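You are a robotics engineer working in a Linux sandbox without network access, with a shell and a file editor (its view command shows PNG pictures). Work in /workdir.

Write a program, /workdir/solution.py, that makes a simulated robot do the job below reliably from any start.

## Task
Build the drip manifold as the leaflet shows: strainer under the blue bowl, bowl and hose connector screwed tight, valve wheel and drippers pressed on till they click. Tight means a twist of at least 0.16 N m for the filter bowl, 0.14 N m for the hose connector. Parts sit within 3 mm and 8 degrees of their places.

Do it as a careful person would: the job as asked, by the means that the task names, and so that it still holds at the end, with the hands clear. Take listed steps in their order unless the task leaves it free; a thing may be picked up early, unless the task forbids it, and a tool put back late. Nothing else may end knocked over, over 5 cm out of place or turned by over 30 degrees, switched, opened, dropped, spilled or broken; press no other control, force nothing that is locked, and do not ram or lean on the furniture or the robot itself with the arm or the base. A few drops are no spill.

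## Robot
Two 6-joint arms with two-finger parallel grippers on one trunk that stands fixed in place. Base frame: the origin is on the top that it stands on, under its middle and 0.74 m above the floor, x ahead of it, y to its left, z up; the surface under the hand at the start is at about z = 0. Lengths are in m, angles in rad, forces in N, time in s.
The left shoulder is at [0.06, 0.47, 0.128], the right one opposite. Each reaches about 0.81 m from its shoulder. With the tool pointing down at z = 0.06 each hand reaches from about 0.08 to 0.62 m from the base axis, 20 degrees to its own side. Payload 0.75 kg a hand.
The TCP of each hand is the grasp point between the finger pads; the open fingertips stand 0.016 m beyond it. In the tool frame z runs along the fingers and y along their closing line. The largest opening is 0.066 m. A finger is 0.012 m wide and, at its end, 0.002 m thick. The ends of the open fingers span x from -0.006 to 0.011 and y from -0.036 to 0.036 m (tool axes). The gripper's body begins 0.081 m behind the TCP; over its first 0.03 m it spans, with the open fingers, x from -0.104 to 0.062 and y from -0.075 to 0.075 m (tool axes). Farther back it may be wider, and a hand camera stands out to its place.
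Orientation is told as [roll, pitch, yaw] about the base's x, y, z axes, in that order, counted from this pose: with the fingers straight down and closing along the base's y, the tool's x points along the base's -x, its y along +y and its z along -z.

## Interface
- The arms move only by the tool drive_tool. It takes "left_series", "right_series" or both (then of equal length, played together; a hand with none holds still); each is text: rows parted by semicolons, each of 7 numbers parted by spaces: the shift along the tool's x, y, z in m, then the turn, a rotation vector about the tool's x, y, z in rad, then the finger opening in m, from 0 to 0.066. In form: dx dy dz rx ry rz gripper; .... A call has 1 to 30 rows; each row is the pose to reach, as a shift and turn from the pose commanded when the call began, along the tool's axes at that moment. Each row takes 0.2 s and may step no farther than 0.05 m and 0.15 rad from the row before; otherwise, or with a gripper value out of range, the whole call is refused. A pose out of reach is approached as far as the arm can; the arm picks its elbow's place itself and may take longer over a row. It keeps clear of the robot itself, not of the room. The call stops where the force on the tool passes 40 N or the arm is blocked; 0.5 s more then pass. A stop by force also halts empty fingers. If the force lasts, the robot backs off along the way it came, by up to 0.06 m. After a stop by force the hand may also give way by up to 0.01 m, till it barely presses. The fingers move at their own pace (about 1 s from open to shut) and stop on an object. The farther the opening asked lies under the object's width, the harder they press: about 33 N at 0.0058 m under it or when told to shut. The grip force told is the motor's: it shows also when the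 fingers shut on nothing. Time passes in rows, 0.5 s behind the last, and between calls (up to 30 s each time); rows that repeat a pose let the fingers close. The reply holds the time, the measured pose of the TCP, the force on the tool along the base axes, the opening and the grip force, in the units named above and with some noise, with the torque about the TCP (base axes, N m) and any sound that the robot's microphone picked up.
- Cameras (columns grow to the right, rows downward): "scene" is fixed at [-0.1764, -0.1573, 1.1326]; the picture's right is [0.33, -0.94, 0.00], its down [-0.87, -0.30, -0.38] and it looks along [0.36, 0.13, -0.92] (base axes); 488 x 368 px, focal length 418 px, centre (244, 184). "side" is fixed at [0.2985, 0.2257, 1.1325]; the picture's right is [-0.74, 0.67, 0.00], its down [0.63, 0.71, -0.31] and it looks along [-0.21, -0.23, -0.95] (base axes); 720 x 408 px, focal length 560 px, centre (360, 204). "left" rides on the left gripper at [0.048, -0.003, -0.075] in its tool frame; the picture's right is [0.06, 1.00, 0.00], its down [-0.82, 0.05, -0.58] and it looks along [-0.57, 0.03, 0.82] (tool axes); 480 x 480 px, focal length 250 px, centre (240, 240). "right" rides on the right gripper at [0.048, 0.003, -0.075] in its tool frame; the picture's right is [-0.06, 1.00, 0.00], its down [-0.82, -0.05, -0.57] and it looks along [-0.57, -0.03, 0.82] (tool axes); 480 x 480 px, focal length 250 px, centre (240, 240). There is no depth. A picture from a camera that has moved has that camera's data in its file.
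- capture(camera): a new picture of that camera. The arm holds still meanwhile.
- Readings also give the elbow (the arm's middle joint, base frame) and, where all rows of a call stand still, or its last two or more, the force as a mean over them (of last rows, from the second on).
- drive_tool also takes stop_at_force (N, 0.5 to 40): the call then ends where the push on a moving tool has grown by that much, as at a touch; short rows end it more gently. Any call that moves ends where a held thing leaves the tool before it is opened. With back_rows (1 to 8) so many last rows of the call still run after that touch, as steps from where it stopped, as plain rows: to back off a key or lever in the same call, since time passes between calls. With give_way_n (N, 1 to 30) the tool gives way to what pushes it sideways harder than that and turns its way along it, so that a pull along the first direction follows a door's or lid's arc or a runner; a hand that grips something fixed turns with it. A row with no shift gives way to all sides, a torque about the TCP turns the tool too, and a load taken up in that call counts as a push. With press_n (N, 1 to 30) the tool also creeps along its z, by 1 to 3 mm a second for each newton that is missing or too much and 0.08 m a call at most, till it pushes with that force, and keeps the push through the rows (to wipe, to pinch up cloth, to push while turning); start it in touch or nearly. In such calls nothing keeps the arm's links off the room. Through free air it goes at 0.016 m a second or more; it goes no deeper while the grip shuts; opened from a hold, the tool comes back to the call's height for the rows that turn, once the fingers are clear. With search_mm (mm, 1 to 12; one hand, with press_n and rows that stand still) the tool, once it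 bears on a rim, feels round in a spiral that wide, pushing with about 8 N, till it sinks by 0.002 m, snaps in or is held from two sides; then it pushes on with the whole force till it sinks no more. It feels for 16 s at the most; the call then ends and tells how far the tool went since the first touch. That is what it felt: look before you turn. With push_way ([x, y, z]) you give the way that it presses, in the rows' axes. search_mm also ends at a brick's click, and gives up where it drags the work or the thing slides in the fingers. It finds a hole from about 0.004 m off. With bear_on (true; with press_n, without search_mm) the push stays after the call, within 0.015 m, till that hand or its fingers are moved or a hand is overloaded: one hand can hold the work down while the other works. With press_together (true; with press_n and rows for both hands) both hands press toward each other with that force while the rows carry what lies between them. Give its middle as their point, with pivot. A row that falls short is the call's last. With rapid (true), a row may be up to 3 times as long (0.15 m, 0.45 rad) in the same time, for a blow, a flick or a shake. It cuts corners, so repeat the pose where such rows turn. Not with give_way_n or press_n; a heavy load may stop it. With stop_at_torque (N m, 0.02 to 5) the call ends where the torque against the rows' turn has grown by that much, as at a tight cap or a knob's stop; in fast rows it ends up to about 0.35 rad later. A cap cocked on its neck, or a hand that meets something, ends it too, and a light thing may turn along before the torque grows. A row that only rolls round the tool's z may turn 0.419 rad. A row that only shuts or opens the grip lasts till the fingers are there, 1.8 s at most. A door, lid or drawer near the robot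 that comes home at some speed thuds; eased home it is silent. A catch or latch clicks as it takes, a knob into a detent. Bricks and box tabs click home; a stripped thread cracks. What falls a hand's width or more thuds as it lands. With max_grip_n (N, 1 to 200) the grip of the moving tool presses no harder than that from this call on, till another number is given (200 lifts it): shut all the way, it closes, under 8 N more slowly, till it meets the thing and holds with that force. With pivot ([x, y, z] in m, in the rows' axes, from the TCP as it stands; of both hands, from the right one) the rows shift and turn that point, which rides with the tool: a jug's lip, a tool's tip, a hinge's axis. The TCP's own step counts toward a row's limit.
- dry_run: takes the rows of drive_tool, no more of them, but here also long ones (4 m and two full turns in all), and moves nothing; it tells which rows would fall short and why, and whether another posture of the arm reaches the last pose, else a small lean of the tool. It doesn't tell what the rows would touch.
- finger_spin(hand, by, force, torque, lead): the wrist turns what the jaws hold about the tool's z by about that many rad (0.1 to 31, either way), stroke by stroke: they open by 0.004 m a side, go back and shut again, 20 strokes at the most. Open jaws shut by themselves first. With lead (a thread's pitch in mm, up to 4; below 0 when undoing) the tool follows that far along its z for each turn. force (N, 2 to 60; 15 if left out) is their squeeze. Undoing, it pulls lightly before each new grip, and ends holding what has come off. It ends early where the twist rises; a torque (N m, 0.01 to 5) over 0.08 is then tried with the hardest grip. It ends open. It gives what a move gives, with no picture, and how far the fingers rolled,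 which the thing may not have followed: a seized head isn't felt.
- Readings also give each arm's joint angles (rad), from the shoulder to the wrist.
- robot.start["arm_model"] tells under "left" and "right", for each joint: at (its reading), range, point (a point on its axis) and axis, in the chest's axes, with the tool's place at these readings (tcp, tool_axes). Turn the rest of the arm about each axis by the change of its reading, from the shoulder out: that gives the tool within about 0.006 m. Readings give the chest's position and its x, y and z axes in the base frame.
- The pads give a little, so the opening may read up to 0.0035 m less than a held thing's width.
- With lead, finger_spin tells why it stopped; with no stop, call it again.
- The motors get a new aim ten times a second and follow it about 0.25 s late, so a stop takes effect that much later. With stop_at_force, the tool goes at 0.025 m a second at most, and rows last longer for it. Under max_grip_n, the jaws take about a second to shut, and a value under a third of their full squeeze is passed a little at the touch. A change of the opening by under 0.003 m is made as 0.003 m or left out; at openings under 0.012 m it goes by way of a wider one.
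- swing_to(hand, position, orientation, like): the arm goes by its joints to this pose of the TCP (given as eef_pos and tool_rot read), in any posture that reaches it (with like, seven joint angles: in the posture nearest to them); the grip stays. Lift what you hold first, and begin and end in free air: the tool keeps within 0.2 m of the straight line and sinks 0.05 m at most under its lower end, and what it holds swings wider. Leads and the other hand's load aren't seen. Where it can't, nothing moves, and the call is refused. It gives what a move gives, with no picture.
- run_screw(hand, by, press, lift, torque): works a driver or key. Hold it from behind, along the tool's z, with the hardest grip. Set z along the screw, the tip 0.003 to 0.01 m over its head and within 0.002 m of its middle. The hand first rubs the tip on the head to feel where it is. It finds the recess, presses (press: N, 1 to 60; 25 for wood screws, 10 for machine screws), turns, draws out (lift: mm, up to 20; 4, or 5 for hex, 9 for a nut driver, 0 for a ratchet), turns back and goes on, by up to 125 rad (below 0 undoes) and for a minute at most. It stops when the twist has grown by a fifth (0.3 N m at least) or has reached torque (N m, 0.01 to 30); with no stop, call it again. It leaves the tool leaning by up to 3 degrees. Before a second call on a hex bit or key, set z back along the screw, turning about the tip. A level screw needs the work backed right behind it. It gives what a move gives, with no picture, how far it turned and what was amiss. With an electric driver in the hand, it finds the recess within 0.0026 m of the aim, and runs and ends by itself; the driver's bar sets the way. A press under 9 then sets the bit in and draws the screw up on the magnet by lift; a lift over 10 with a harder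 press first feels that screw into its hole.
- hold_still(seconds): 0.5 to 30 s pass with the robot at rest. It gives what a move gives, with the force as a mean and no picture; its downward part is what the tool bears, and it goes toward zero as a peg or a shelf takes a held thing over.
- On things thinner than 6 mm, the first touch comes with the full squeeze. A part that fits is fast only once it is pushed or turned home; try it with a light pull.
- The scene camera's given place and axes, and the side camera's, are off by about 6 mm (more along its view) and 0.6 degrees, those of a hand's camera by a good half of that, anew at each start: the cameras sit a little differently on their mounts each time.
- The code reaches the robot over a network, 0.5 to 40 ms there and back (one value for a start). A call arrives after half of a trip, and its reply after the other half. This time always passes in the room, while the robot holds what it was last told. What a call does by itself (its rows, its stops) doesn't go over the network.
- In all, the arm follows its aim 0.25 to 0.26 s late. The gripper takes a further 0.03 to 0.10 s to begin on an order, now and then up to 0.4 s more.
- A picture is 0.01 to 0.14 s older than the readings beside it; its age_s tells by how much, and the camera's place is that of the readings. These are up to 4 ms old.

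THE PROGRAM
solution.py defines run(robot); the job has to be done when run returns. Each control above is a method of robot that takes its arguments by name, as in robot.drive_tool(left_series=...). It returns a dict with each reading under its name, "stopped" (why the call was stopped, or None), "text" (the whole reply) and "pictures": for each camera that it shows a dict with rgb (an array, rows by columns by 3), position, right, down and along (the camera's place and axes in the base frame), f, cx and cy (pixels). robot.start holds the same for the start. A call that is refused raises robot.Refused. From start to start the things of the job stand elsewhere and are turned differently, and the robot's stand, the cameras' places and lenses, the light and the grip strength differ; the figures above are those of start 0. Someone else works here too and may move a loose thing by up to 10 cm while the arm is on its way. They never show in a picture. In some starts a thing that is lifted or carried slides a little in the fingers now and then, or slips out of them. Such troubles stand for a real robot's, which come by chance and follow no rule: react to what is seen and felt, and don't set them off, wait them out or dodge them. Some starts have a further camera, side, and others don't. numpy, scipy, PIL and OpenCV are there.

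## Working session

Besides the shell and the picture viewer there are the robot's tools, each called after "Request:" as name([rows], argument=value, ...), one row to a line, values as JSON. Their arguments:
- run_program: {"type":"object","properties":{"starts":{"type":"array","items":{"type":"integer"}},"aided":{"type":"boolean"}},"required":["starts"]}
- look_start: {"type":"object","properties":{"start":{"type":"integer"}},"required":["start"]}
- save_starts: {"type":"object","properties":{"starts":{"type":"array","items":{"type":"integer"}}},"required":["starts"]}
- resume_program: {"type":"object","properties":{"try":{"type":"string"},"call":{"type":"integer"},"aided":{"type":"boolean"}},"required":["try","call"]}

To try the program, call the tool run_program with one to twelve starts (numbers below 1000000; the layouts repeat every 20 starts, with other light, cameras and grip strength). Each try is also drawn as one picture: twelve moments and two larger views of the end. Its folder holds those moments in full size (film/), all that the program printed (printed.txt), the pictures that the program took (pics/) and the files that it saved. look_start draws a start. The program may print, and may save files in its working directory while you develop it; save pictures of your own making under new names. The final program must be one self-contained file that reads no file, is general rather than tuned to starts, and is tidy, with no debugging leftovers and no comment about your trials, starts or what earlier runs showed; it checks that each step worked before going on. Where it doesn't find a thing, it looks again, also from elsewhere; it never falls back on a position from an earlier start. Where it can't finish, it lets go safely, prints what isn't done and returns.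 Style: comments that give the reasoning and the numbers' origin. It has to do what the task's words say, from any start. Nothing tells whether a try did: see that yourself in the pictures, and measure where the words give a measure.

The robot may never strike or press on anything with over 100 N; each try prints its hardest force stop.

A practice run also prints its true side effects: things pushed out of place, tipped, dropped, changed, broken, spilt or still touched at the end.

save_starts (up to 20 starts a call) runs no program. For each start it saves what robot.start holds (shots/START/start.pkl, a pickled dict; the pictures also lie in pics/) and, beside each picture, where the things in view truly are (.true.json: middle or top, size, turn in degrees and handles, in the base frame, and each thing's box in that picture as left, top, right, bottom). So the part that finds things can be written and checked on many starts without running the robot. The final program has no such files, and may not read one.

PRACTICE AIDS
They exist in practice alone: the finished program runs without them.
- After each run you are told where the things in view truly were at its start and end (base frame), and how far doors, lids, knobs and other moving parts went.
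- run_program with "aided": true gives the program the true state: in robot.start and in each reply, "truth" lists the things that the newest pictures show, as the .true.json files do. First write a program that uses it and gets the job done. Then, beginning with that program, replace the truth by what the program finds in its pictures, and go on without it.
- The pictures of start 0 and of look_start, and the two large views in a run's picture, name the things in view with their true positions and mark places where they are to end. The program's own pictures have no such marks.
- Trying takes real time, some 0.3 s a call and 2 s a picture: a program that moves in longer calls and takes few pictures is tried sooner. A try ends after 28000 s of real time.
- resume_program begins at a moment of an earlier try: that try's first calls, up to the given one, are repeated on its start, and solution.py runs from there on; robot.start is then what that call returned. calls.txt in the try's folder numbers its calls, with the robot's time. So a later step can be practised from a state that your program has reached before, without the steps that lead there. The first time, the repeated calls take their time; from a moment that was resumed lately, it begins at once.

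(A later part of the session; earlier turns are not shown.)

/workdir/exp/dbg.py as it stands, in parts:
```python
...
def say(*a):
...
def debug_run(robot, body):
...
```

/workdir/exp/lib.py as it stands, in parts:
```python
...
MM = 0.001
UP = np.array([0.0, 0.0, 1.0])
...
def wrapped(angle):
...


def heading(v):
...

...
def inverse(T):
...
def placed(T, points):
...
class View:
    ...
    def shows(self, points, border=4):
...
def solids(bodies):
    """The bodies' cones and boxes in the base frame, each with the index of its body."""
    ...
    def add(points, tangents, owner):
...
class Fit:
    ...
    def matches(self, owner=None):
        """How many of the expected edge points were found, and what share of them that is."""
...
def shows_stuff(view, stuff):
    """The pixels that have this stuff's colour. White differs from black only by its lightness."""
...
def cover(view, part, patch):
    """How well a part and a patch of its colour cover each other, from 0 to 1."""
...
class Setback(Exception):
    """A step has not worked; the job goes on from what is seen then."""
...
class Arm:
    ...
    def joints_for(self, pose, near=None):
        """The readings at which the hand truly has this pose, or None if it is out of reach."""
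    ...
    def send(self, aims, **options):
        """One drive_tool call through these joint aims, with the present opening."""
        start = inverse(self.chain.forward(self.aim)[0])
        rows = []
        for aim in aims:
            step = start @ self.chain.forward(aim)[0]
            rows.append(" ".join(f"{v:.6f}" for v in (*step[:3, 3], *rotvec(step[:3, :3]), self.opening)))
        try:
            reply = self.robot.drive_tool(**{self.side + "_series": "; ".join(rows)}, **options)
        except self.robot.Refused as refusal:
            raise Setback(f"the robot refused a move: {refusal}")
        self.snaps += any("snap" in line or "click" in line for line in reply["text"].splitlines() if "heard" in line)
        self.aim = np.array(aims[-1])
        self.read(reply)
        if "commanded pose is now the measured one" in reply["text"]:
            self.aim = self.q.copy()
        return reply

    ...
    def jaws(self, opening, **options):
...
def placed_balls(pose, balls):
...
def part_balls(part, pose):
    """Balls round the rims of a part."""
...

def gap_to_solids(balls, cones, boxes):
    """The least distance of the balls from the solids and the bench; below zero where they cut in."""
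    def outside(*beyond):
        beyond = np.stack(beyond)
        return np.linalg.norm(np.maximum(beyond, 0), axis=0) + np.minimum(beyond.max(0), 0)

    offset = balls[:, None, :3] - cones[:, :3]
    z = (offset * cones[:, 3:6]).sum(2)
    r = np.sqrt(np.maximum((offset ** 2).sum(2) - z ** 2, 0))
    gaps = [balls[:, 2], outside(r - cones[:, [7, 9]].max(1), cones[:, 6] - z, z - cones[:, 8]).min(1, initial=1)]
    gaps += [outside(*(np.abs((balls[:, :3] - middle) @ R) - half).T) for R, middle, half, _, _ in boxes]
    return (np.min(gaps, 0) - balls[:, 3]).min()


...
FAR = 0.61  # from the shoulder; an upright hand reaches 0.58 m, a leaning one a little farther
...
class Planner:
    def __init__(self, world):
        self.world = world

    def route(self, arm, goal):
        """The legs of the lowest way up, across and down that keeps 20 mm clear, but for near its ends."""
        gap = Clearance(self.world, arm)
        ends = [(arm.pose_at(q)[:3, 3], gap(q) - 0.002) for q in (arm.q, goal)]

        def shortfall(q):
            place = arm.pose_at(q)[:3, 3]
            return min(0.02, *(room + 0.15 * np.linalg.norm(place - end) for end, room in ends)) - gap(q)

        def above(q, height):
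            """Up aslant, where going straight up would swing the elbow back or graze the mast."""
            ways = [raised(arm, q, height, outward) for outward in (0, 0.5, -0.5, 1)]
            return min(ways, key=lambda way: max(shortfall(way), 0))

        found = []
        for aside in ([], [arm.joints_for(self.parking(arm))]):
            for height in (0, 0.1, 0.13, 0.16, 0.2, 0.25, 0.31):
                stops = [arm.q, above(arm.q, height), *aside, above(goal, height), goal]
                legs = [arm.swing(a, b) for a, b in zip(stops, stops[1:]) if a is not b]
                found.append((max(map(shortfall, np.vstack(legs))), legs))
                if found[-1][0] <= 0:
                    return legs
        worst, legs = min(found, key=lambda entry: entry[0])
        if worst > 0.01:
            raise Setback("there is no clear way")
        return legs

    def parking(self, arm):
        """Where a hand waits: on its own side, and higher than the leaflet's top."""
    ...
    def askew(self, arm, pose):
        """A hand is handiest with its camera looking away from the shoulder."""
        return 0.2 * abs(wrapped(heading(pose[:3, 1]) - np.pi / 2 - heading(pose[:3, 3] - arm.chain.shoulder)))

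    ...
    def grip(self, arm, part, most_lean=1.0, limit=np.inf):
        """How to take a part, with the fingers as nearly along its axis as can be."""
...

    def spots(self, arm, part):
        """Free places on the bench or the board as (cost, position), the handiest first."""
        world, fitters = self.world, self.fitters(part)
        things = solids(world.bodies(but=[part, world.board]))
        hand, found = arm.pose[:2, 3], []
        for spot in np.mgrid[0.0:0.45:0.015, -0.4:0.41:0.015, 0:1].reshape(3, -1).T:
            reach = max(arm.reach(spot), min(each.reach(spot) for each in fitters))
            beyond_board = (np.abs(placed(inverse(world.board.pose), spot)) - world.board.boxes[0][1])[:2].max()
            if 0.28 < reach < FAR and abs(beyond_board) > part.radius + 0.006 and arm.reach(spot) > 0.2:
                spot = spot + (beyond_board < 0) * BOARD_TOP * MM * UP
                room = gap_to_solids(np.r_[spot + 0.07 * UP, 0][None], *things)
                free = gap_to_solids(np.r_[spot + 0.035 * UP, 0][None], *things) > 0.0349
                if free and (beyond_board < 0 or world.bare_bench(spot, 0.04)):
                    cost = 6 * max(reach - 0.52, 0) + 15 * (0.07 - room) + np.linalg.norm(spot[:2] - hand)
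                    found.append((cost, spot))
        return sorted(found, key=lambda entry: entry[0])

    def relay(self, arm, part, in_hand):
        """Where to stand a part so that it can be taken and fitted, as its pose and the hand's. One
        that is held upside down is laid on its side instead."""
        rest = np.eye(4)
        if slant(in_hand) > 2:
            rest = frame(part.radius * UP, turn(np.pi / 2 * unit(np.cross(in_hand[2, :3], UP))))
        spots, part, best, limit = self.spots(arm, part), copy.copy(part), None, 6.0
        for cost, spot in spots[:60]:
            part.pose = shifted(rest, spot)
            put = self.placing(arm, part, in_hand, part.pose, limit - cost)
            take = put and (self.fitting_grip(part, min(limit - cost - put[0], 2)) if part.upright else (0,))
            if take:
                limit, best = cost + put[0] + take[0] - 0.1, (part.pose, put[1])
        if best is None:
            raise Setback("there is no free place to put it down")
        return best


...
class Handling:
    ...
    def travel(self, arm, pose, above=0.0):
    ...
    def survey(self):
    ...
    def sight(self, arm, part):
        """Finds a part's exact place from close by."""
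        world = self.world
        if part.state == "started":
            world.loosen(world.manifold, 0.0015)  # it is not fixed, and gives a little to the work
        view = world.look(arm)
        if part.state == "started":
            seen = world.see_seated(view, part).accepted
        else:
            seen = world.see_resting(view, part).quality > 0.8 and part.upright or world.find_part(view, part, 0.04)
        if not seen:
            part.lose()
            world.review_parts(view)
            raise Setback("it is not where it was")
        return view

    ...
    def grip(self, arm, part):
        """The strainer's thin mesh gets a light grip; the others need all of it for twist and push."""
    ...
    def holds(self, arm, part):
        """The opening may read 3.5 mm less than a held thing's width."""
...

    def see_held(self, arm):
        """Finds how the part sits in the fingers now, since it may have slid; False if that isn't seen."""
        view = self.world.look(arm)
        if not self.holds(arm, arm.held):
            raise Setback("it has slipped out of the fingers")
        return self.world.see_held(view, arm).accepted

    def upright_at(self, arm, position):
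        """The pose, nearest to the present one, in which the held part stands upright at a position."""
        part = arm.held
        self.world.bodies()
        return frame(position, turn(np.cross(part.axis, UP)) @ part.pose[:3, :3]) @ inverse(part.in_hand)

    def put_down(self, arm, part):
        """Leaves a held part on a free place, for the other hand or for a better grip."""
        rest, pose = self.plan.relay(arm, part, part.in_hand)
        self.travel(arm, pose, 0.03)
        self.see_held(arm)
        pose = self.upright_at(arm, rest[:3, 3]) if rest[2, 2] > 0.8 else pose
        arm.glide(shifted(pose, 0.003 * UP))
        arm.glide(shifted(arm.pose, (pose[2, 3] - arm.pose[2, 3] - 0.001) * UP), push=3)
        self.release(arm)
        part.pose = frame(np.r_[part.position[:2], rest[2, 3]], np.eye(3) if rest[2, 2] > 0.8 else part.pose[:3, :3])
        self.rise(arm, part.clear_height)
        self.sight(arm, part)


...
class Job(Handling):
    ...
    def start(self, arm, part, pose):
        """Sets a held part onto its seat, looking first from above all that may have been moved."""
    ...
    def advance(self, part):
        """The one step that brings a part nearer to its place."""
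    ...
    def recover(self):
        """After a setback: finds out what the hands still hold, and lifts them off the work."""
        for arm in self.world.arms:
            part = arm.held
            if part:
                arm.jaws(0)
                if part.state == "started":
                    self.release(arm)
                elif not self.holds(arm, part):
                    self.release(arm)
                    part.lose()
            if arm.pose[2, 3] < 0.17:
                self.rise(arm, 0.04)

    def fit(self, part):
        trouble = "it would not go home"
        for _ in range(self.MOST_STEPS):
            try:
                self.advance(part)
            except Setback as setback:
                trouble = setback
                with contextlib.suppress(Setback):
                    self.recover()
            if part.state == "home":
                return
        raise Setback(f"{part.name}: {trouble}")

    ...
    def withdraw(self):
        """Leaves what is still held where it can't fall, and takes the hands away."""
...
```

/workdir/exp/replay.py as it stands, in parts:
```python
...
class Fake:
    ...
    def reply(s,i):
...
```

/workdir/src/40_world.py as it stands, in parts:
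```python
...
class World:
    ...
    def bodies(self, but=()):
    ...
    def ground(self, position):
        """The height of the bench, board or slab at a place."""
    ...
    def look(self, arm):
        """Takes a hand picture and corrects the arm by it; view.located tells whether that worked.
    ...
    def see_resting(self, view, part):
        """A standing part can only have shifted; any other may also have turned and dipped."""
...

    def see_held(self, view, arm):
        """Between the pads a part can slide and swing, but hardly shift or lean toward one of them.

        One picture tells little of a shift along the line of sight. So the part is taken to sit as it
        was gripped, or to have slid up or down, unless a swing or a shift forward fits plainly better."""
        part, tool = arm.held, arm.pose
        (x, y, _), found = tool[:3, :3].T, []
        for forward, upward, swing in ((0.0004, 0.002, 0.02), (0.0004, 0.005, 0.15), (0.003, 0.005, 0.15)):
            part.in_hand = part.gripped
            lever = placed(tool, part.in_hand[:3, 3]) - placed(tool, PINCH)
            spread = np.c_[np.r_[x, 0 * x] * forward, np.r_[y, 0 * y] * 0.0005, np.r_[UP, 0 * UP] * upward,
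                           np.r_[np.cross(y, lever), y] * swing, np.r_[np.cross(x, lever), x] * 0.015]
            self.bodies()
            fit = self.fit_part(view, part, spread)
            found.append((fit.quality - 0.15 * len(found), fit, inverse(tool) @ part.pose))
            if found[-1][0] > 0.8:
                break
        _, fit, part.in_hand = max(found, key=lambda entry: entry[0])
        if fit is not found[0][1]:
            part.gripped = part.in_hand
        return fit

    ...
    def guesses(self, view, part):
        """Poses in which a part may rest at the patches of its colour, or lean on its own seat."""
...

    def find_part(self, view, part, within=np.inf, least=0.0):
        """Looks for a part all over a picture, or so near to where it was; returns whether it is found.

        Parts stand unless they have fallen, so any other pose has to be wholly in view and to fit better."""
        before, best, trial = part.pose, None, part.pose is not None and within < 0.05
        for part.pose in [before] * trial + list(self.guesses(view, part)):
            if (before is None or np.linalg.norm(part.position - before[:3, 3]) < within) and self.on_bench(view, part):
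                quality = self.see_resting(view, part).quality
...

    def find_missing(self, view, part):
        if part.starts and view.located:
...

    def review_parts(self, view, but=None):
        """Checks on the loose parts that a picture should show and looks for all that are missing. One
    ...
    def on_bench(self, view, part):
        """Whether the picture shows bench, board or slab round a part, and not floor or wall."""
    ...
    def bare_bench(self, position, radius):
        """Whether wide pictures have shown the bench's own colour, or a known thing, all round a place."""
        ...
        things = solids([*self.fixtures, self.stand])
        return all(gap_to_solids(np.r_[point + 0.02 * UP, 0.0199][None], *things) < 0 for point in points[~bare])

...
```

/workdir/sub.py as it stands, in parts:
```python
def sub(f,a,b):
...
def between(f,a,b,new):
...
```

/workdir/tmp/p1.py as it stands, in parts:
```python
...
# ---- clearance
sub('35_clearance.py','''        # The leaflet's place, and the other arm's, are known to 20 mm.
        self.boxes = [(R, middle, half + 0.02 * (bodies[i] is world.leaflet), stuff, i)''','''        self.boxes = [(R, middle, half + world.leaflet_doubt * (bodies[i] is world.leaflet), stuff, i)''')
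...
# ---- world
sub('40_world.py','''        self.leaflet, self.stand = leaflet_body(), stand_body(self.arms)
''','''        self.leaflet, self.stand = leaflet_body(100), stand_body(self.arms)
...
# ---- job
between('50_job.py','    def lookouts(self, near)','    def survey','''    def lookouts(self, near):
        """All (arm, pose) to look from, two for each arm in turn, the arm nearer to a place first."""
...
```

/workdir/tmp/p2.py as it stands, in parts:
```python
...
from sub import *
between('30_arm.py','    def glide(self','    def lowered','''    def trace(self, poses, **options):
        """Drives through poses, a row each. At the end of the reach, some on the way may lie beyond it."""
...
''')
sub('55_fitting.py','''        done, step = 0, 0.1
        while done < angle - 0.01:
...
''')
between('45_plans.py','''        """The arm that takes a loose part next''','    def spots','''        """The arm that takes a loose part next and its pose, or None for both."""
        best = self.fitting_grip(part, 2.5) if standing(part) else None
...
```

View /workdir/view/a.png

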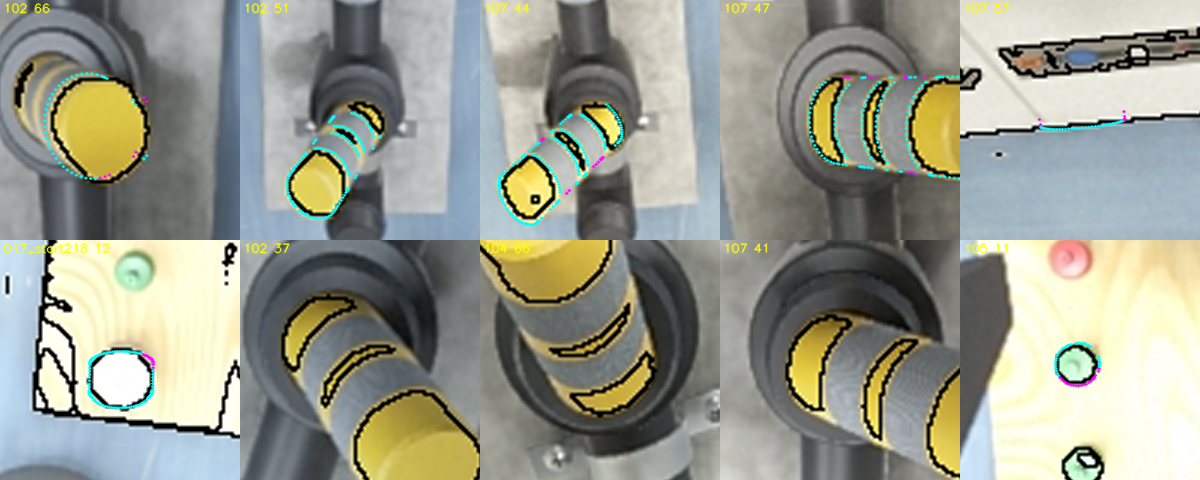

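```bash
cd /workdir && export OMP_NUM_THREADS=1 OPENBLAS_NUM_THREADS=1 && python3 - <<'E'
from sub import *
between('40_world.py',"    def find_part","    def find_missing",'''    def belief(self, view, part):
        """Fits a part from a guess at its pose, and tells how far that is to be believed: 0 for not at all.
        Parts stand unless they have fallen, so any other pose has to be wholly in view and to fit better."""
        stands = part.upright
        fit = self.see_resting(view, part)
        whole = view.shows(part_balls(part, part.pose)[:, :3]).all() and fit.matches()[0] > 3 * part.radius / MM
        margin = fit.quality - (0.5 if stands else 0.72 if whole else np.inf)
        covered = cover(view, part, shows_stuff(view, part.colour))
        return margin + covered / 2 if margin > 0 and covered > 0.25 else 0

    def find_part(self, view, part, within=np.inf, least=0.0):
        """Looks for a part all over a picture, or so near to where it was; returns whether it is found."""
        before, best = part.pose, None
        for pose in [before, *self.guesses(view, part)]:
            if pose is not None and (before is None or np.linalg.norm((pose - before)[:3, 3]) < within):
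                part.pose = pose
                belief = self.on_bench(view, part) and self.belief(view, part)
                if belief > least:
                    least, best = belief, part.pose
        part.pose = before if best is None else best
        return best is not None

''')
sub('50_job.py',"world.find_part(view, part, 0.04)","world.find_part(view, part, 0.07)")
sub('30_arm.py','''        if "commanded pose is now the measured one" in reply["text"]:''','''        if reply["stopped"] or "commanded pose is now the measured one" in reply["text"]:''')
between('50_job.py',"    def see_held","    def upright_at",'''    def see_held(self, arm):
        """Finds how the part sits in the fingers now, since it may have slid; False if that isn't seen."""
        view = self.world.look(arm)
        if not self.holds(arm, arm.held):
            raise Setback("it has slipped out of the fingers")
        seen = self.world.see_held(view, arm).accepted
        if arm.held.state == "held":
            self.world.review_parts(view)
        return seen

''')
sub('50_job.py',"""        self.travel(arm, pose, 0.03)
        self.see_held(arm)
""","""        self.travel(arm, pose, self.plan.tallest())
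        self.see_held(arm)
        if self.plan.room(part, rest[:3, 3]) < 0.03:
            raise Setback("another thing has come onto its place")
""")
between('45_plans.py',"    def spots","    def relay",'''    def room(self, part, spot):
        """How far the nearest thing is from a place on the bench or the board; 70 mm is plenty."""
        cones, boxes = solids(self.world.bodies(but=[part, self.world.board]))
        return min(gap_to_solids(np.r_[spot[:2], 0.02, 0][None], cones, boxes, bench=False), 0.07)

    def spots(self, arm, part):
        """Free places on the bench or the board as (cost, position), the handiest first."""
        world, fitters = self.world, self.fitters(part)
        hand, found = arm.pose[:2, 3], []
        for spot in np.mgrid[0.0:0.45:0.015, -0.4:0.41:0.015, 0:1].reshape(3, -1).T:
            reach = max(arm.reach(spot), min(each.reach(spot) for each in fitters))
            beyond_board = (np.abs(placed(inverse(world.board.pose), spot)) - world.board.boxes[0][1])[:2].max()
            if 0.28 < reach < FAR and abs(beyond_board) > part.radius + 0.006 and arm.reach(spot) > 0.2:
                room, on_board = self.room(part, spot), beyond_board < 0
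                if room > 0.034 and (on_board or world.bare_bench(spot, 0.04)):
                    near_edge = not on_board and not world.bare_bench(spot, 0.07)
                    cost = 6 * max(reach - 0.52, 0) + 15 * (0.07 - room) + np.linalg.norm(spot[:2] - hand)
                    found.append((cost + 0.3 * near_edge, spot + world.ground(spot) * UP))
        return sorted(found, key=lambda entry: entry[0])

''')
sub('35_clearance.py',"def gap_to_solids(balls, cones, boxes):","def gap_to_solids(balls, cones, boxes, bench=True):")
sub('35_clearance.py',"""    gaps = [balls[:, 2], outside(r""","""    gaps = [balls[:, 2]] * bench
    gaps += [outside(r""")
sub('40_world.py',"np.r_[point + 0.02 * UP, 0.0199][None], *things) < 0 for point in points[~bare])","np.r_[point, 0.017][None], *things, bench=False) < 0 for point in points[~bare])")
sub('45_plans.py',"""        found = []
        for aside in ([], [arm.joints_for(self.parking(arm))]):
            for height in (0, 0.1, 0.13, 0.16, 0.2, 0.25, 0.31):
""","""        found, lowest = [], 0
        if np.linalg.norm((ends[0][0] - ends[1][0])[:2]) > 0.03:
            lowest = self.tallest() + (arm.pose[2, 3] - placed_balls(arm.pose, gap.hand)[:, 2]).max()
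        for aside in ([], [arm.joints_for(self.parking(arm))]):
            for height in [lowest] + [height for height in (0.1, 0.13, 0.16, 0.2, 0.25, 0.3) if height > lowest]:
""")
sub('45_plans.py',"""        self.world = world

""",'''        self.world = world
        self.bearing = 0.0  # how far from its handiest yaw a hand is to come

    def tallest(self):
        """A height that clears any loose part, wherever someone may have put it."""
        return max([part.height for part in self.world.parts if part.state == "loose"], default=0.01) + 0.02

''')
sub('45_plans.py',"        return 0.2 * abs(wrapped(heading(pose[:3, 1]) - np.pi / 2 - heading(pose[:3, 3] - arm.chain.shoulder)))","""        away = heading(pose[:3, 3] - arm.chain.shoulder)
        return 0.2 * abs(wrapped(heading(pose[:3, 1]) - np.pi / 2 - away - self.bearing))""")
sub('55_fitting.py',"""        trouble = "it would not go home"
        for _ in range(self.MOST_STEPS):
            try:
                self.advance(part)
            except Setback as setback:
                trouble = setback
""","""        troubles = ["it would not go home"]
        for _ in range(self.MOST_STEPS):
            # Where the same setback comes again, the hand comes from another side, for another view and grip.
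            self.plan.bearing = (0, 1, -1, 2, -2)[(troubles.count(troubles[-1]) - 1) % 5]
            try:
                self.advance(part)
            except Setback as setback:
                troubles.append(str(setback))
""")
sub('55_fitting.py','{trouble}")','{troubles[-1]}")')
sub('55_fitting.py',"""        for arm in self.world.arms:
            if arm.held:
                with contextlib""","""        for arm in self.world.arms * 3:
            if arm.held:
                with contextlib""")
E
cat > exp/e11.py <<'E'
def body(r):
    j = Job(r); rng = np.random.default_rng(int(abs(r.start['left_eef_pos'][0]) * 1e4)); dropped = set(); old = Arm.follow
    def follow(a, path, push=None, **k):
        p = a.held
        if p and p.state == 'held' and p not in dropped and len(path) > 3 and rng.random() < 0.6:
            dropped.add(p); old(a, path[:rng.integers(1, len(path))]); a.jaws(p.grip_width + 0.01); r.hold_still(seconds=0.5); a.jaws(0)
            say('  ## DROP', a.pose[:3, 3] * 1000); raise Setback('dropped')
        return old(a, path, push, **k)
    Arm.follow = follow
    j.survey(); P = j.world.parts
    for p in (P[0], P[3], P[5], P[2], P[1]):
        try:
            if p.fit == 'screw':
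                j.screw = lambda arm, part: True; j.inspect = lambda part: setattr(part, 'state', 'home')
            j.MOST_STEPS = 22; j.fit(p); print(p.colour, 'ok', end='; ')
        except Setback as e:
            print(p.colour, 'FAILED', e, end='; '); j.withdraw()
    j.withdraw(); r.capture(camera='scene')
def run(robot): debug_run(robot, body)
E
cat src/[0-9]*.py exp/dbg.py > exp/lib.py; ./build.sh exp/dbg.py exp/e11.py; cat exp/t6.py | head -40; timeout 500 python3 exp/t6.py 2>&1 | tail -25 | cut -c1-200
```

```text
2173 solution.py
import sys; sys.path.insert(0,'/workdir/exp')
from lib import *
np.set_printoptions(suppress=True,linewidth=220,formatter={'float':lambda x:f'{x:.0f}'})
WS=pickle.load(open('exp/layouts.pkl','rb'))
def desc(arm,pose,w,part,op):
    q=arm.joints_for(shifted(pose,0.015*UP)); g=Clearance(w,arm,[part],op)(q)
    yaw=np.degrees(wrapped(heading(pose[:3,1])-np.pi/2-heading(pose[:3,3]-arm.chain.shoulder)))
    lean=np.degrees(np.arcsin(pose[2,0]))
    return f'{arm.side[0]}{arm.reach(pose[:3,3])*100:.0f}/{yaw:.0f}/{lean:.0f}'+(f'/g{g*1000:.0f}' if g<0.0145 else '')
for s in map(int,sys.argv[1:]) if sys.argv[1:] else range(20):
    d=pickle.load(open(f'shots/{s}/start.pkl','rb'))
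    class R: pass
    r=R(); r.start=d; w=World(r); t0=time.time(); P=Planner(w)
    for b,T in zip((w.manifold,w.board,w.leaflet,*w.parts),WS[s]): b.pose=T
    w.wide_views=[(x,shows_stuff(x,'bench')) for x in (View(d['pictures']['scene']),View(d['pictures']['side']))]
    print('layout',s)
    sup=min(w.arms,key=lambda a:a.reach(w.board.position))
    parts=w.parts[:4]+sorted(w.parts[4:],key=lambda p:-sup.reach(p.position) if p.pose is not None else 0)
    for p in parts:
        if p.pose is None: print('  ',p.name,'unknown'); continue
        out=f'   {p.colour:6s}'
        try:
            for k in range(3):
                arm,pose=P.fetch(p); out+=' take '+desc(arm,pose,w,p,approach_opening(p)); ih=inverse(pose)@p.pose
                arm.q=arm.joints_for(pose)
                if arm in P.fitters(p) and slant(ih)<MOST_SLANT[p.fit]+0.08:
                    b=P.placing(arm,p,ih,P.seat(p)); out+=' seat '+(desc(arm,b[1],w,p,p.grip_width+0.014) if b else 'NONE'); break
                b=P.relay(arm,p,ih)
                p.pose=b[1]@ih; out+=f' put {b[0]*1000} '+desc(arm,b[1],w,p,p.grip_width+0.014)
        except Setback as e: out+=f' SETBACK {e}'
        p.on_manifold=frame(p.seat); print(out)
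    print('   time',round(time.time()-t0,1))
 [0 0 1000 0]
 [0 0 0 1000]] l41/-4/9 take r54/3/0 seat r43/-1/0
   blue   take l17/-4/26 put [[1000 0 0 90]
 [0 1000 0 65]
 [0 0 1000 0]
 [0 0 0 1000]] l41/55/26 take r54/-12/0 seat r43/-1/-0
   orange take l31/4/0 seat l48/-2/0
   white  take r59/13/-9 seat r36/2/-9
   green  take l29/4/0 put [[1000 0 0 105]
 [0 1000 0 65]
 [0 0 1000 0]
 [0 0 0 1000]] l41/-6/0 take r54/5/0 seat r24/-4/0
   green  take l25/6/0 put [[1000 0 0 105]
 [0 1000 0 65]
 [0 0 1000 0]
 [0 0 0 1000]] l41/-6/0 take r54/5/0 seat r27/7/0
   red    take l20/-7/17 put [[1000 0 0 90]
 [0 1000 0 65]
 [0 0 1000 0]
 [0 0 0 1000]] l41/85/17 take r54/-12/0/g13 seat r20/1/-0
   red    take l15/-3/26 put [[1000 0 0 90]
 [0 1000 0 80]
 [0 0 1000 0]
 [0 0 0 1000]] l39/176/26 take r55/3/0 seat r31/5/0
   time 26.0
```

```bash
cd /workdir && ls && ls runs | tail -20 && wc -l src/*.py && cat build.sh && cat exp/e11.py && cat exp/e8.py
```

```text
__pycache__
build.sh
crop.py
data
exp
mont.py
pics
runs
shots
solution.py
src
start0
sub.py
tmp
tools_leaf.py
view
015_start105
015_start106
015_start107
015_start108
015_start109
015_start111
015_start112
016_start0
017_start102
017_start107
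017_start210
017_start213
017_start214
017_start215
017_start216
017_start217
017_start218
017_start219
017_start220
017_start221
    74 src/00_head.py
   139 src/10_shapes.py
   312 src/20_vision.py
   172 src/25_finding.py
   259 src/30_arm.py
   109 src/35_clearance.py
   272 src/40_world.py
   213 src/45_plans.py
   193 src/50_job.py
   312 src/55_fitting.py
  2055 total
#!/bin/bash
# build.sh [extra files]: concatenates the modules into solution.py
cd /workdir; cat src/[0-9]*.py "$@" > solution.py; python3 -m py_compile solution.py && wc -l solution.py
def body(r):
    j = Job(r); rng = np.random.default_rng(int(abs(r.start['left_eef_pos'][0]) * 1e4)); dropped = set(); old = Arm.follow
    def follow(a, path, push=None, **k):
        p = a.held
        if p and p.state == 'held' and p not in dropped and len(path) > 3 and rng.random() < 0.6:
            dropped.add(p); old(a, path[:rng.integers(1, len(path))]); a.jaws(p.grip_width + 0.01); r.hold_still(seconds=0.5); a.jaws(0)
            say('  ## DROP', a.pose[:3, 3] * 1000); raise Setback('dropped')
        return old(a, path, push, **k)
    Arm.follow = follow
    j.survey(); P = j.world.parts
    for p in (P[0], P[3], P[5], P[2], P[1]):
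        try:
            if p.fit == 'screw':
                j.screw = lambda arm, part: True; j.inspect = lambda part: setattr(part, 'state', 'home')
            j.MOST_STEPS = 22; j.fit(p); print(p.colour, 'ok', end='; ')
        except Setback as e:
            print(p.colour, 'FAILED', e, end='; '); j.withdraw()
    j.withdraw(); r.capture(camera='scene')
def run(robot): debug_run(robot, body)
plain_run = run
def run(robot): debug_run(robot, plain_run)
```

```bash
cd /workdir && cat src/50_job.py
```

```text
# ----------------------------------------------------------------------------------------------
# Handling: looking round, and taking, carrying and leaving parts.
# ----------------------------------------------------------------------------------------------

class Handling:
    def __init__(self, robot):
        self.world = World(robot)
        self.plan = Planner(self.world)
        self.searched = {}  # for each part, how many places it has been looked for from

    # ------------------------------------------------------------------ moving

    def go(self, arm, pose, above=0.0):
        goal = arm.joints_for(pose)
        if goal is None:
            raise Setback("the place is out of reach")
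        for leg in self.plan.route(arm, raised(arm, goal, pose[2, 3] + above)):
            arm.follow(leg)

    def park(self, arm):
        parking = self.plan.parking(arm)
        if np.linalg.norm(arm.pose[:3, 3] - parking[:3, 3]) > 0.04:
            self.go(arm, parking)

    def travel(self, arm, pose, above=0.0):
        self.park(self.world.other(arm))
        self.go(arm, pose, above)

    def rise(self, arm, by):
        arm.glide(arm.pose_at(raised(arm, arm.q, arm.pose[2, 3] + by)))

    # ------------------------------------------------------------------ looking round

    def lookouts(self, near):
        """All (arm, pose) to look from, two for each arm in turn, the arm nearer to a place first."""
        arms = sorted(self.world.arms, key=lambda arm: arm.reach(near))
        places = [(rank // 2, arm, pose) for arm in arms for rank, pose in enumerate(self.plan.lookouts(arm, near[0]))]
        return [place[1:] for place in sorted(places, key=lambda place: place[0])]

    def look_from(self, arm, pose):
        arm.opening = FULLY_OPEN
        self.travel(arm, pose)
        view = self.world.look(arm)
        self.world.see_leaflet(view)
        return view

    def survey(self):
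        world = self.world
        large, views = [*world.fixtures, world.leaflet], []

        def unsure():  # a thing in plain view scores 0.75 or more
            return [body for body in large if world.scores.get(body, 0) < 0.7]

        for view in world.fixed_views():
            world.find_large(view, large)
            views.append(view)
        for arm in world.arms:  # above the leaflet's top, wherever that stands
            self.rise(arm, max(0.31 - arm.pose[2, 3], 0.01))
        for arm in world.arms:
            self.park(arm)
        for view in world.fixed_views() if unsure() else ():
            world.find_large(view, unsure())
            views.append(view)
        for count, (arm, pose) in enumerate(self.lookouts(np.array([0.16, 0, 0]))):
            if not unsure() or count >= 4 and all(body.pose is not None for body in world.fixtures):
                break
            self.travel(arm, pose)
            world.find_large(world.hand_view(arm), unsure())
        if any(body.pose is None for body in world.fixtures):
            raise Setback("the manifold or the board of parts is not to be seen")
        views += [self.look_from(*self.lookouts(fixture.position)[0]) for fixture in world.fixtures]
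        world.wide_views = [(view, shows_stuff(view, "bench")) for view in views]
        world.review_parts(views[-1])
        for part in world.parts:  # one that is not known could be knocked over
            if part.pose is None:
                with contextlib.suppress(Setback):
                    self.search(part)

    def search(self, part):
        """Looks from ever other places till a part is found; the fixed cameras come last."""
        world = self.world
        places = self.lookouts(world.board.position if part.last_seen is None else part.last_seen)
        for _ in places:
            self.searched[part] = count = self.searched.get(part, part.last_seen is None) + 1
            arm, pose = places[(count - 1) % len(places)]
            world.review_parts(self.look_from(arm, pose))
            if part.pose is not None:
                return
        self.park(arm)
        for view in world.fixed_views():
            world.review_parts(view)
        if part.pose is None:
            raise Setback("it is not to be seen")

    # ------------------------------------------------------------------ taking and leaving

    def sight(self, arm, part):
        """Finds a part's exact place from close by."""
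        world = self.world
        if part.state == "started":
            world.loosen(world.manifold, 0.0015)  # it is not fixed, and gives a little to the work
        view = world.look(arm)
        if part.state == "started":
            seen = world.see_seated(view, part).accepted
        else:
            seen = world.see_resting(view, part).quality > 0.8 and part.upright or world.find_part(view, part, 0.07)
        if not seen:
            part.lose()
            world.review_parts(view)
            raise Setback("it is not where it was")
        return view

    def take(self, arm, part, pose):
        """Comes down over a part, looking from two heights, and grips it."""
        arm.opening = approach_opening(part)
        self.travel(arm, pose, part.clear_height)
        for first in (True, False):
            middle, axis = part.middle, part.axis
            view = self.sight(arm, part)
            if np.linalg.norm(part.middle - middle) > 0.025 or part.axis @ axis < 0.95:
                raise Setback("it does not lie as it seemed")
            pose = self.plan.grip_pose(part, turn(np.cross(axis, part.axis)[2] * UP) @ pose[:3, :3])
            if first:
                self.world.review_parts(view, but=part)
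                if Clearance(self.world, arm, [part], arm.opening).of_hand(shifted(pose, 0.01 * UP)) < 0:
                    raise Setback("another thing is in the fingers' way")
                arm.glide(shifted(pose, 0.005 * UP))
        arm.hover(pose, PINCH, 0.004, 0.001)
        arm.settle(PINCH, placed(pose, PINCH)[2])
        self.grip(arm, part)

    def grip(self, arm, part):
        """The strainer's thin mesh gets a light grip; the others need all of it for twist and push."""
        arm.jaws(0, max_grip_n=12 if part.fit == "stand" else 200)
        if not self.holds(arm, part):
            arm.jaws(approach_opening(part))
            raise Setback("the fingers have not got it")
        self.world.bodies()
        # The pads have brought it to their middle, and into line with them.
        seen = inverse(arm.pose) @ part.pose
        middle, axis = placed(seen, part.grip_height * UP) * (1, 0, 1), unit(seen[:3, 2] * (1, 0, 1))
        axes = turn((0, np.arctan2(axis[0], axis[2]), 0))
        part.in_hand = part.gripped = frame(middle - part.grip_height * axis, axes)
        arm.held, part.on_manifold = part, None
        if part.state == "loose":
            part.state, part.fast = "held", False

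    def holds(self, arm, part):
        """The opening may read 3.5 mm less than a held thing's width."""
        return -0.005 < arm.width - part.grip_width < 0.004

    def release(self, arm):
        part = arm.held
        self.world.bodies()
        if part.state == "held":
            part.state = "loose"
        else:
            part.on_manifold = inverse(self.world.manifold.pose) @ part.pose
        arm.held = None
        arm.jaws(release_opening(part))

    def see_held(self, arm):
        """Finds how the part sits in the fingers now, since it may have slid; False if that isn't seen."""
        view = self.world.look(arm)
        if not self.holds(arm, arm.held):
            raise Setback("it has slipped out of the fingers")
        seen = self.world.see_held(view, arm).accepted
        if arm.held.state == "held":
            self.world.review_parts(view)
        return seen

    def upright_at(self, arm, position):
        """The pose, nearest to the present one, in which the held part stands upright at a position."""
        part = arm.held
        self.world.bodies()
        return frame(position, turn(np.cross(part.axis, UP)) @ part.pose[:3, :3]) @ inverse(part.in_hand)

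    def put_down(self, arm, part):
        """Leaves a held part on a free place, for the other hand or for a better grip."""
        rest, pose = self.plan.relay(arm, part, part.in_hand)
        self.travel(arm, pose, self.plan.tallest())
        self.see_held(arm)
        if self.plan.room(part, rest[:3, 3]) < 0.03:
            raise Setback("another thing has come onto its place")
        pose = self.upright_at(arm, rest[:3, 3]) if rest[2, 2] > 0.8 else pose
        arm.glide(shifted(pose, 0.003 * UP))
        arm.glide(shifted(arm.pose, (pose[2, 3] - arm.pose[2, 3] - 0.001) * UP), push=3)
        self.release(arm)
        part.pose = frame(np.r_[part.position[:2], rest[2, 3]], np.eye(3) if rest[2, 2] > 0.8 else part.pose[:3, :3])
        self.rise(arm, part.clear_height)
        self.sight(arm, part)
```

```bash
cd /workdir && cat src/55_fitting.py
```

```text
# ----------------------------------------------------------------------------------------------
# The job. Each part goes from loose to held, started and home; after a setback the hands draw
# back, and the next step is chosen by the state that the part is then found in.
# ----------------------------------------------------------------------------------------------

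class Job(Handling):
    OVER_ALL = 0.145  # the bowl's top, at 0.131 m, is the highest thing on the manifold
    MOST_STEPS = 40  # for one part; it takes 4 to 7 when all goes well
    FREE_TURNS = 2.3  # are run in whole strokes; both threads take three turns
    PITCH = 0.0024 / (2 * np.pi)  # between the bowl's 3 mm and the connector's 1.8 mm a turn
    # A dripper finds its barb from 1.2 mm off. After two misses these places round the seat are tried (tool axes).
    AIMS = MM * np.array([(0, 0), (0, 0), (1.2, 0), (-1.2, 0), (2.2, 0), (-2.2, 0), (0, 1), (0, -1)])

    def off_seat(self, part):
        """How far a part is beside its place and above it, and how much it leans."""
        self.world.bodies()
        shift = part.position - self.plan.seat(part)[:3, 3]
        return np.linalg.norm(shift[:2]), shift[2], np.linalg.norm(part.axis[:2]) + (part.axis[2] < 0)

    def centred(self, part):
        beside, _, lean = self.off_seat(part)
        return beside < 0.0025 and lean < 0.12

    def fitting_pose(self, arm, part):
        """The hand's pose for the held part's place; None if it takes the other hand or a new grip."""
        pads = placed(inverse(part.in_hand), PINCH)[2]
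        firm = max(part.grip_height - 0.015, 0.004) < pads < part.body_height + 0.001
        if arm in self.plan.fitters(part) and firm and slant(part.in_hand) < MOST_SLANT[part.fit] + 0.08:
            best = self.plan.placing(arm, part, part.in_hand, self.plan.seat(part))

    # ------------------------------------------------------------------ onto the seat

    def target(self, arm, part):
        aside = arm.pose[:3, :2] @ self.AIMS[part.misses % len(self.AIMS)]
        return self.plan.seat(part)[:3, 3] + aside * (1, 1, 0)

    def start(self, arm, part, pose):
        """Sets a held part onto its seat, looking first from above all that may have been moved."""
        planned = self.plan.seat(part)
        self.travel(arm, pose, self.OVER_ALL - part.seat[2])
        if not self.see_held(arm):
            return self.put_down(arm, part)
        moved = np.linalg.norm(twist_to(planned, self.plan.seat(part))[:3])
        if moved > 0.01 or self.fitting_pose(arm, part) is None:
            return
        pose = self.upright_at(arm, self.target(arm, part))
        arm.glide(arm.pose_at(raised(arm, arm.joints_for(pose, arm.q), pose[2, 3] + part.depth + 0.012)))
        for attempt in range(6):
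            if not self.see_held(arm):
                raise Setback("it is not to be seen between the fingers")
            foot = part.in_hand[:3, 3]
            pose = self.upright_at(arm, self.target(arm, part) + (part.depth - 0.001) * UP)
            if attempt and np.linalg.norm(arm.miss(foot, placed(pose, foot))) < 0.0005 + 0.0001 * attempt:
                break
            arm.hover(pose, foot, 0.005, 0.0004)
        part.state = "started"
        part.starts += 1
        arm.follow(arm.swing(arm.q, arm.lowered(arm.q, foot, part.rim - 0.003)), push=0)

    def take_off(self, part, why):
        """Has a part that has not gone onto its seat lifted, to start it anew."""
        part.state, part.fast = "held", False
        part.misses += 1
        raise Setback(why)

    def missed(self, arm, part):
        """A part that bears on top of its seat tells its true height, and so what the camera can't:
        how far along the line of sight it sits in the fingers."""
        error = np.clip(self.off_seat(part)[1] - part.depth, -0.004, 0.004)
        sight = unit(part.in_hand[:3, 3] - arm.mount[:3, 3])
        part.in_hand = part.gripped = shifted(part.in_hand, -error * sight / (arm.pose[2, :3] @ sight))
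        self.take_off(part, "it has missed its seat")

    def stand(self, arm, part):
        """The strainer is only lowered into the filter head. That narrows half-way down, and a strainer
        pushed onto this ledge swings in the fingers; so it goes by steps, with little more than friction."""
        foot, ledge, stuck = part.in_hand[:3, 3], part.depth / 2, 0
        for _ in range(14):
            proud = self.off_seat(part)[1]
            if proud < 0.0005 or stuck > 1:
                break
            pose = self.upright_at(arm, self.target(arm, part) + (ledge - 0.001) * UP)
            if proud > ledge - 0.002 and np.linalg.norm(arm.miss(foot, placed(pose, foot))) > 0.0011:
                arm.hover(pose, foot, 0.005)
                stuck = 0
            else:
                arm.follow([arm.lowered(arm.q, foot, part.position[2] - 0.003)] * 2,
                           push=None if proud > ledge + 0.002 else 2 * stuck)
                stuck = (stuck + 1) * (proud - 0.0005 < self.off_seat(part)[1] < ledge + 0.002)
        self.see_held(arm)
        if not self.centred(part):
            self.take_off(part, "it has swung in the fingers")
        if self.off_seat(part)[1] > ledge / 2:
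            self.take_off(part, "it has missed its seat")
        return True

    # ------------------------------------------------------------------ push fits

    def push_home(self, arm, pose, most, gentle_over=np.inf):
        """Pushes the hand toward a pose, ever harder while it sticks, till a snap is heard, the force
        reads most (N), or it is 3 mm past the pose. While it is more than gentle_over above the pose,
        15 N are enough: the most that friction alone reads. Returns whether it snapped."""
        snaps, push = arm.snaps, 3
        while arm.snaps == snaps and push < 45 and arm.pose[2, 3] > pose[2, 3] - 0.003:
            height = arm.pose[2, 3]
            try:
                arm.glide(shifted(pose, (height - 0.001 - pose[2, 3]) * UP), push=push)
            except Setback:  # the robot's own limit of 40 N
                break
            if arm.force[2] > (15 if arm.pose[2, 3] > pose[2, 3] + gentle_over else most):
                break
            push += 3 * (arm.pose[2, 3] > height - 0.001)
        arm.glide(arm.pose, push=0)
        return arm.snaps > snaps

    def press(self, arm, part):
        """From about 25 N on, a part slides between the pads; if that is too little, press_down follows.
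        It is only let go where it is far enough on not to fall off."""
        if self.push_home(arm, self.upright_at(arm, self.target(arm, part)), 22, part.depth - 0.001):
            return True
        self.see_held(arm)
        if self.off_seat(part)[1] > 0.55 * part.depth:
            self.missed(arm, part)
        if not self.centred(part):
            self.take_off(part, "it has gone down beside its seat")
        return False

    def press_down(self, arm, part):
        """Presses with the fingertips on the part's top, 10 mm apart to leave a nozzle free."""
        axes = tool_axes(heading(arm.pose[:3, 1]) - np.pi / 2)
        proud = self.off_seat(part)[1]
        pose = frame(placed(self.plan.seat(part), (part.body_height + proud) * UP) - axes @ TIPS, axes)
        arm.jaws(0.01)
        arm.hover(pose, TIPS, part.height - part.body_height + 0.004)
        arm.hover(pose, TIPS, 0.003)
        arm.follow(arm.swing(arm.q, arm.lowered(arm.q, TIPS, placed(pose, TIPS)[2])), push=0)
        part.fast = self.push_home(arm, shifted(pose, -max(proud, 0) * UP), 36)
        self.rise(arm, 0.025)

    # ------------------------------------------------------------------ threads

    def screw(self, arm, part):
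        """Strokes of the wrist, with a new grip for each."""
        arm.glide(shifted(arm.pose, -0.003 * UP), push=4)
        back, forth = self.plan.stroke(arm, part)
        if forth - back < 0.3:
            raise Setback("there is no room to turn it")
        yaw, angle = heading(arm.pose[:3, 1]) - np.pi / 2, forth
        first_height, first_turned = self.off_seat(part)[1], part.turned
        while not self.tighten(arm, part, angle):
            turned = part.turned - first_turned
            if turned > 4 * np.pi and self.off_seat(part)[1] > max(first_height - 0.001, 0.005):
                self.take_off(part, "its thread has not taken")
            if turned > 10 * np.pi:
                raise Setback("it does not come tight")
            self.release(arm)
            for _ in range(3):
                arm.glide(self.plan.grip_pose(part, tool_axes(yaw - back)))
                self.sight(arm, part)
                if np.linalg.norm(placed(arm.pose, PINCH) - placed(part.pose, part.grip_height * UP)) < 0.0025:
                    break
            self.grip(arm, part)
            angle = forth - back
        return True

    def tighten(self, arm, part, angle):
        """One stroke, in steps after each of which the twist is read. Returns whether the part is tight.

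        The seal takes up some 0.45 N m a rad over the last half rad, and then comes a hard stop. So steps
        of 0.25 rad can't pass it unfelt, and those of 0.05 rad end it gently. What is read beyond the drag
        of the free thread has to be 0.05 N m more than the task asks: five times its scatter."""
        gripped, centre, twists = arm.pose, part.position, part.twists
        done, step = 0, max(0.1, self.FREE_TURNS * 2 * np.pi - part.turned)
        while done < angle - 0.01:
            step = min(step, angle - done)
            rows = np.r_[np.linspace(0, step, int(step / 0.11) + 2)[1:], step]
            level = shifted(gripped, (arm.pose[2, 3] - gripped[2, 3] - 0.0001) * UP)
            part.turned += step
            arm.trace([shifted(spun(level, centre, done + more), -self.PITCH * more * UP) for more in rows], push=4,
                      **(dict(stop_at_torque=0.25) if step > 0.3 else {}))
            done += step
            drag = np.clip(np.median(twists[:15]), 0.02, 0.12) if len(twists) > 5 else 0.06
            twists.append(arm.mean_twist() if arm.twist > drag + 0.06 else arm.twist)
            step = 0.05 if max(twists[-2:]) > drag + 0.06 else 0.25
            # A weak grip may slip before that; turning on would only walk the part out of the pads.
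            slips = max(twists[-6:]) > max(twists[-3:]) and max(twists[-6:]) > drag + part.tight
            if twists[-1] > drag + part.tight + 0.05 or slips:
                return True
        return False

    # ------------------------------------------------------------------ the order of things

    def inspect(self, part):
        """Looks at a part that has been left on its seat, and goes on with it if it is not home."""
        arm = min(self.plan.fitters(part), key=lambda arm: np.linalg.norm(arm.pose[:3, 3] - part.position))
        grip = self.plan.grip(arm, part, 0)
        if grip is None:
            raise Setback("no hand can get at it")
        arm.opening = approach_opening(part)
        self.travel(arm, grip[1], part.clear_height)
        self.sight(arm, part)
        # Heights are seen to 1.5 mm; a part that has missed its seat stands 6 mm too high, or more.
        if part.fast and self.centred(part) and self.off_seat(part)[1] < 0.004:
            part.state = "home"
        elif part.fit == "press" and self.centred(part):
            self.press_down(arm, part)
        else:
            part.fast = False
            self.take(arm, part, grip[1])
            if part.fit != "screw":
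                self.take_off(part, "it does not sit right")

    def advance(self, part):
        """The one step that brings a part nearer to its place."""
        arm = next((arm for arm in self.world.arms if arm.held is part), None)
        self.world.bodies()
        if part.pose is None:
            self.search(part)
        elif part.state == "loose":
            arm, pose = self.plan.fetch(part)
            if pose is None:
                part.lose()  # another look may place it, or what is in the way, better
                raise Setback("no hand can get at it")
            self.take(arm, part, pose)
            self.rise(arm, 0.03)
        elif part.state == "held":
            pose = self.fitting_pose(arm, part)
            self.put_down(arm, part) if pose is None else self.start(arm, part, pose)
        elif arm:
            part.fast = dict(stand=self.stand, screw=self.screw, press=self.press)[part.fit](arm, part)
            self.release(arm)
            self.rise(arm, part.clear_height)
        else:
            self.inspect(part)

    def recover(self):
        """After a setback: finds out what the hands still hold, and lifts them off the work."""
        for arm in self.world.arms:
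            part = arm.held
            if part:
                arm.jaws(0)
                if part.state == "started":
                    self.release(arm)
                elif not self.holds(arm, part):
                    self.release(arm)
                    part.lose()
            if arm.pose[2, 3] < 0.17:
                self.rise(arm, 0.04)

    def fit(self, part):
        troubles = ["it would not go home"]
        for _ in range(self.MOST_STEPS):
            # Where the same setback comes again, the hand comes from another side, for another view and grip.
            self.plan.bearing = (0, 1, -1, 2, -2)[(troubles.count(troubles[-1]) - 1) % 5]
            try:
                self.advance(part)
            except Setback as setback:
                troubles.append(str(setback))
                with contextlib.suppress(Setback):
                    self.recover()
            if part.state == "home":
                return
        raise Setback(f"{part.name}: {troubles[-1]}")

    def check_all(self):
        """A last look at all that can be seen; a part that has left its place counts as lost."""
        world = self.world
        arm, pose = self.lookouts(world.manifold.position)[0]
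        self.travel(arm, pose)
        view = world.look(arm)
        for part in world.parts[1:]:
            share = colour_share(view, part, world.bodies(but=[part]))
            if view.located and share is not None and share < 0.2:
                part.state = "started"

    def build(self):
        self.survey()
        world = self.world
        # The drippers are one step. Those nearest to the fetching arm's foot are hard to get at, so they
        # come last, when their neighbours are gone.
        supplier = min(world.arms, key=lambda arm: arm.reach(world.board.position))
        drippers = sorted(world.parts[4:], key=lambda part: 0 if part.pose is None else -supplier.reach(part.position))
        for part in world.parts[:4] + drippers:
            self.fit(part)
        self.check_all()
        for part in world.parts:
            if part.state != "home":
                self.fit(part)

    def withdraw(self):
        """Leaves what is still held where it can't fall, and takes the hands away."""
        for arm in self.world.arms * 3:
            if arm.held:
                with contextlib.suppress(Setback):
                    self.put_down(arm, arm.held)
        for arm in sorted(self.world.arms, key=lambda arm: arm.pose[2, 3]):
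            with contextlib.suppress(Setback):
                self.park(arm)


def run(robot):
    job = Job(robot)
    try:
        job.build()
    except Setback as setback:
        print(f"Stopped: {setback}.")
    job.withdraw()
    undone = [part.name for part in job.world.parts if part.state != "home"]
    print("Not done: " + ", ".join(undone) + "." if undone else "The manifold is built.")
```

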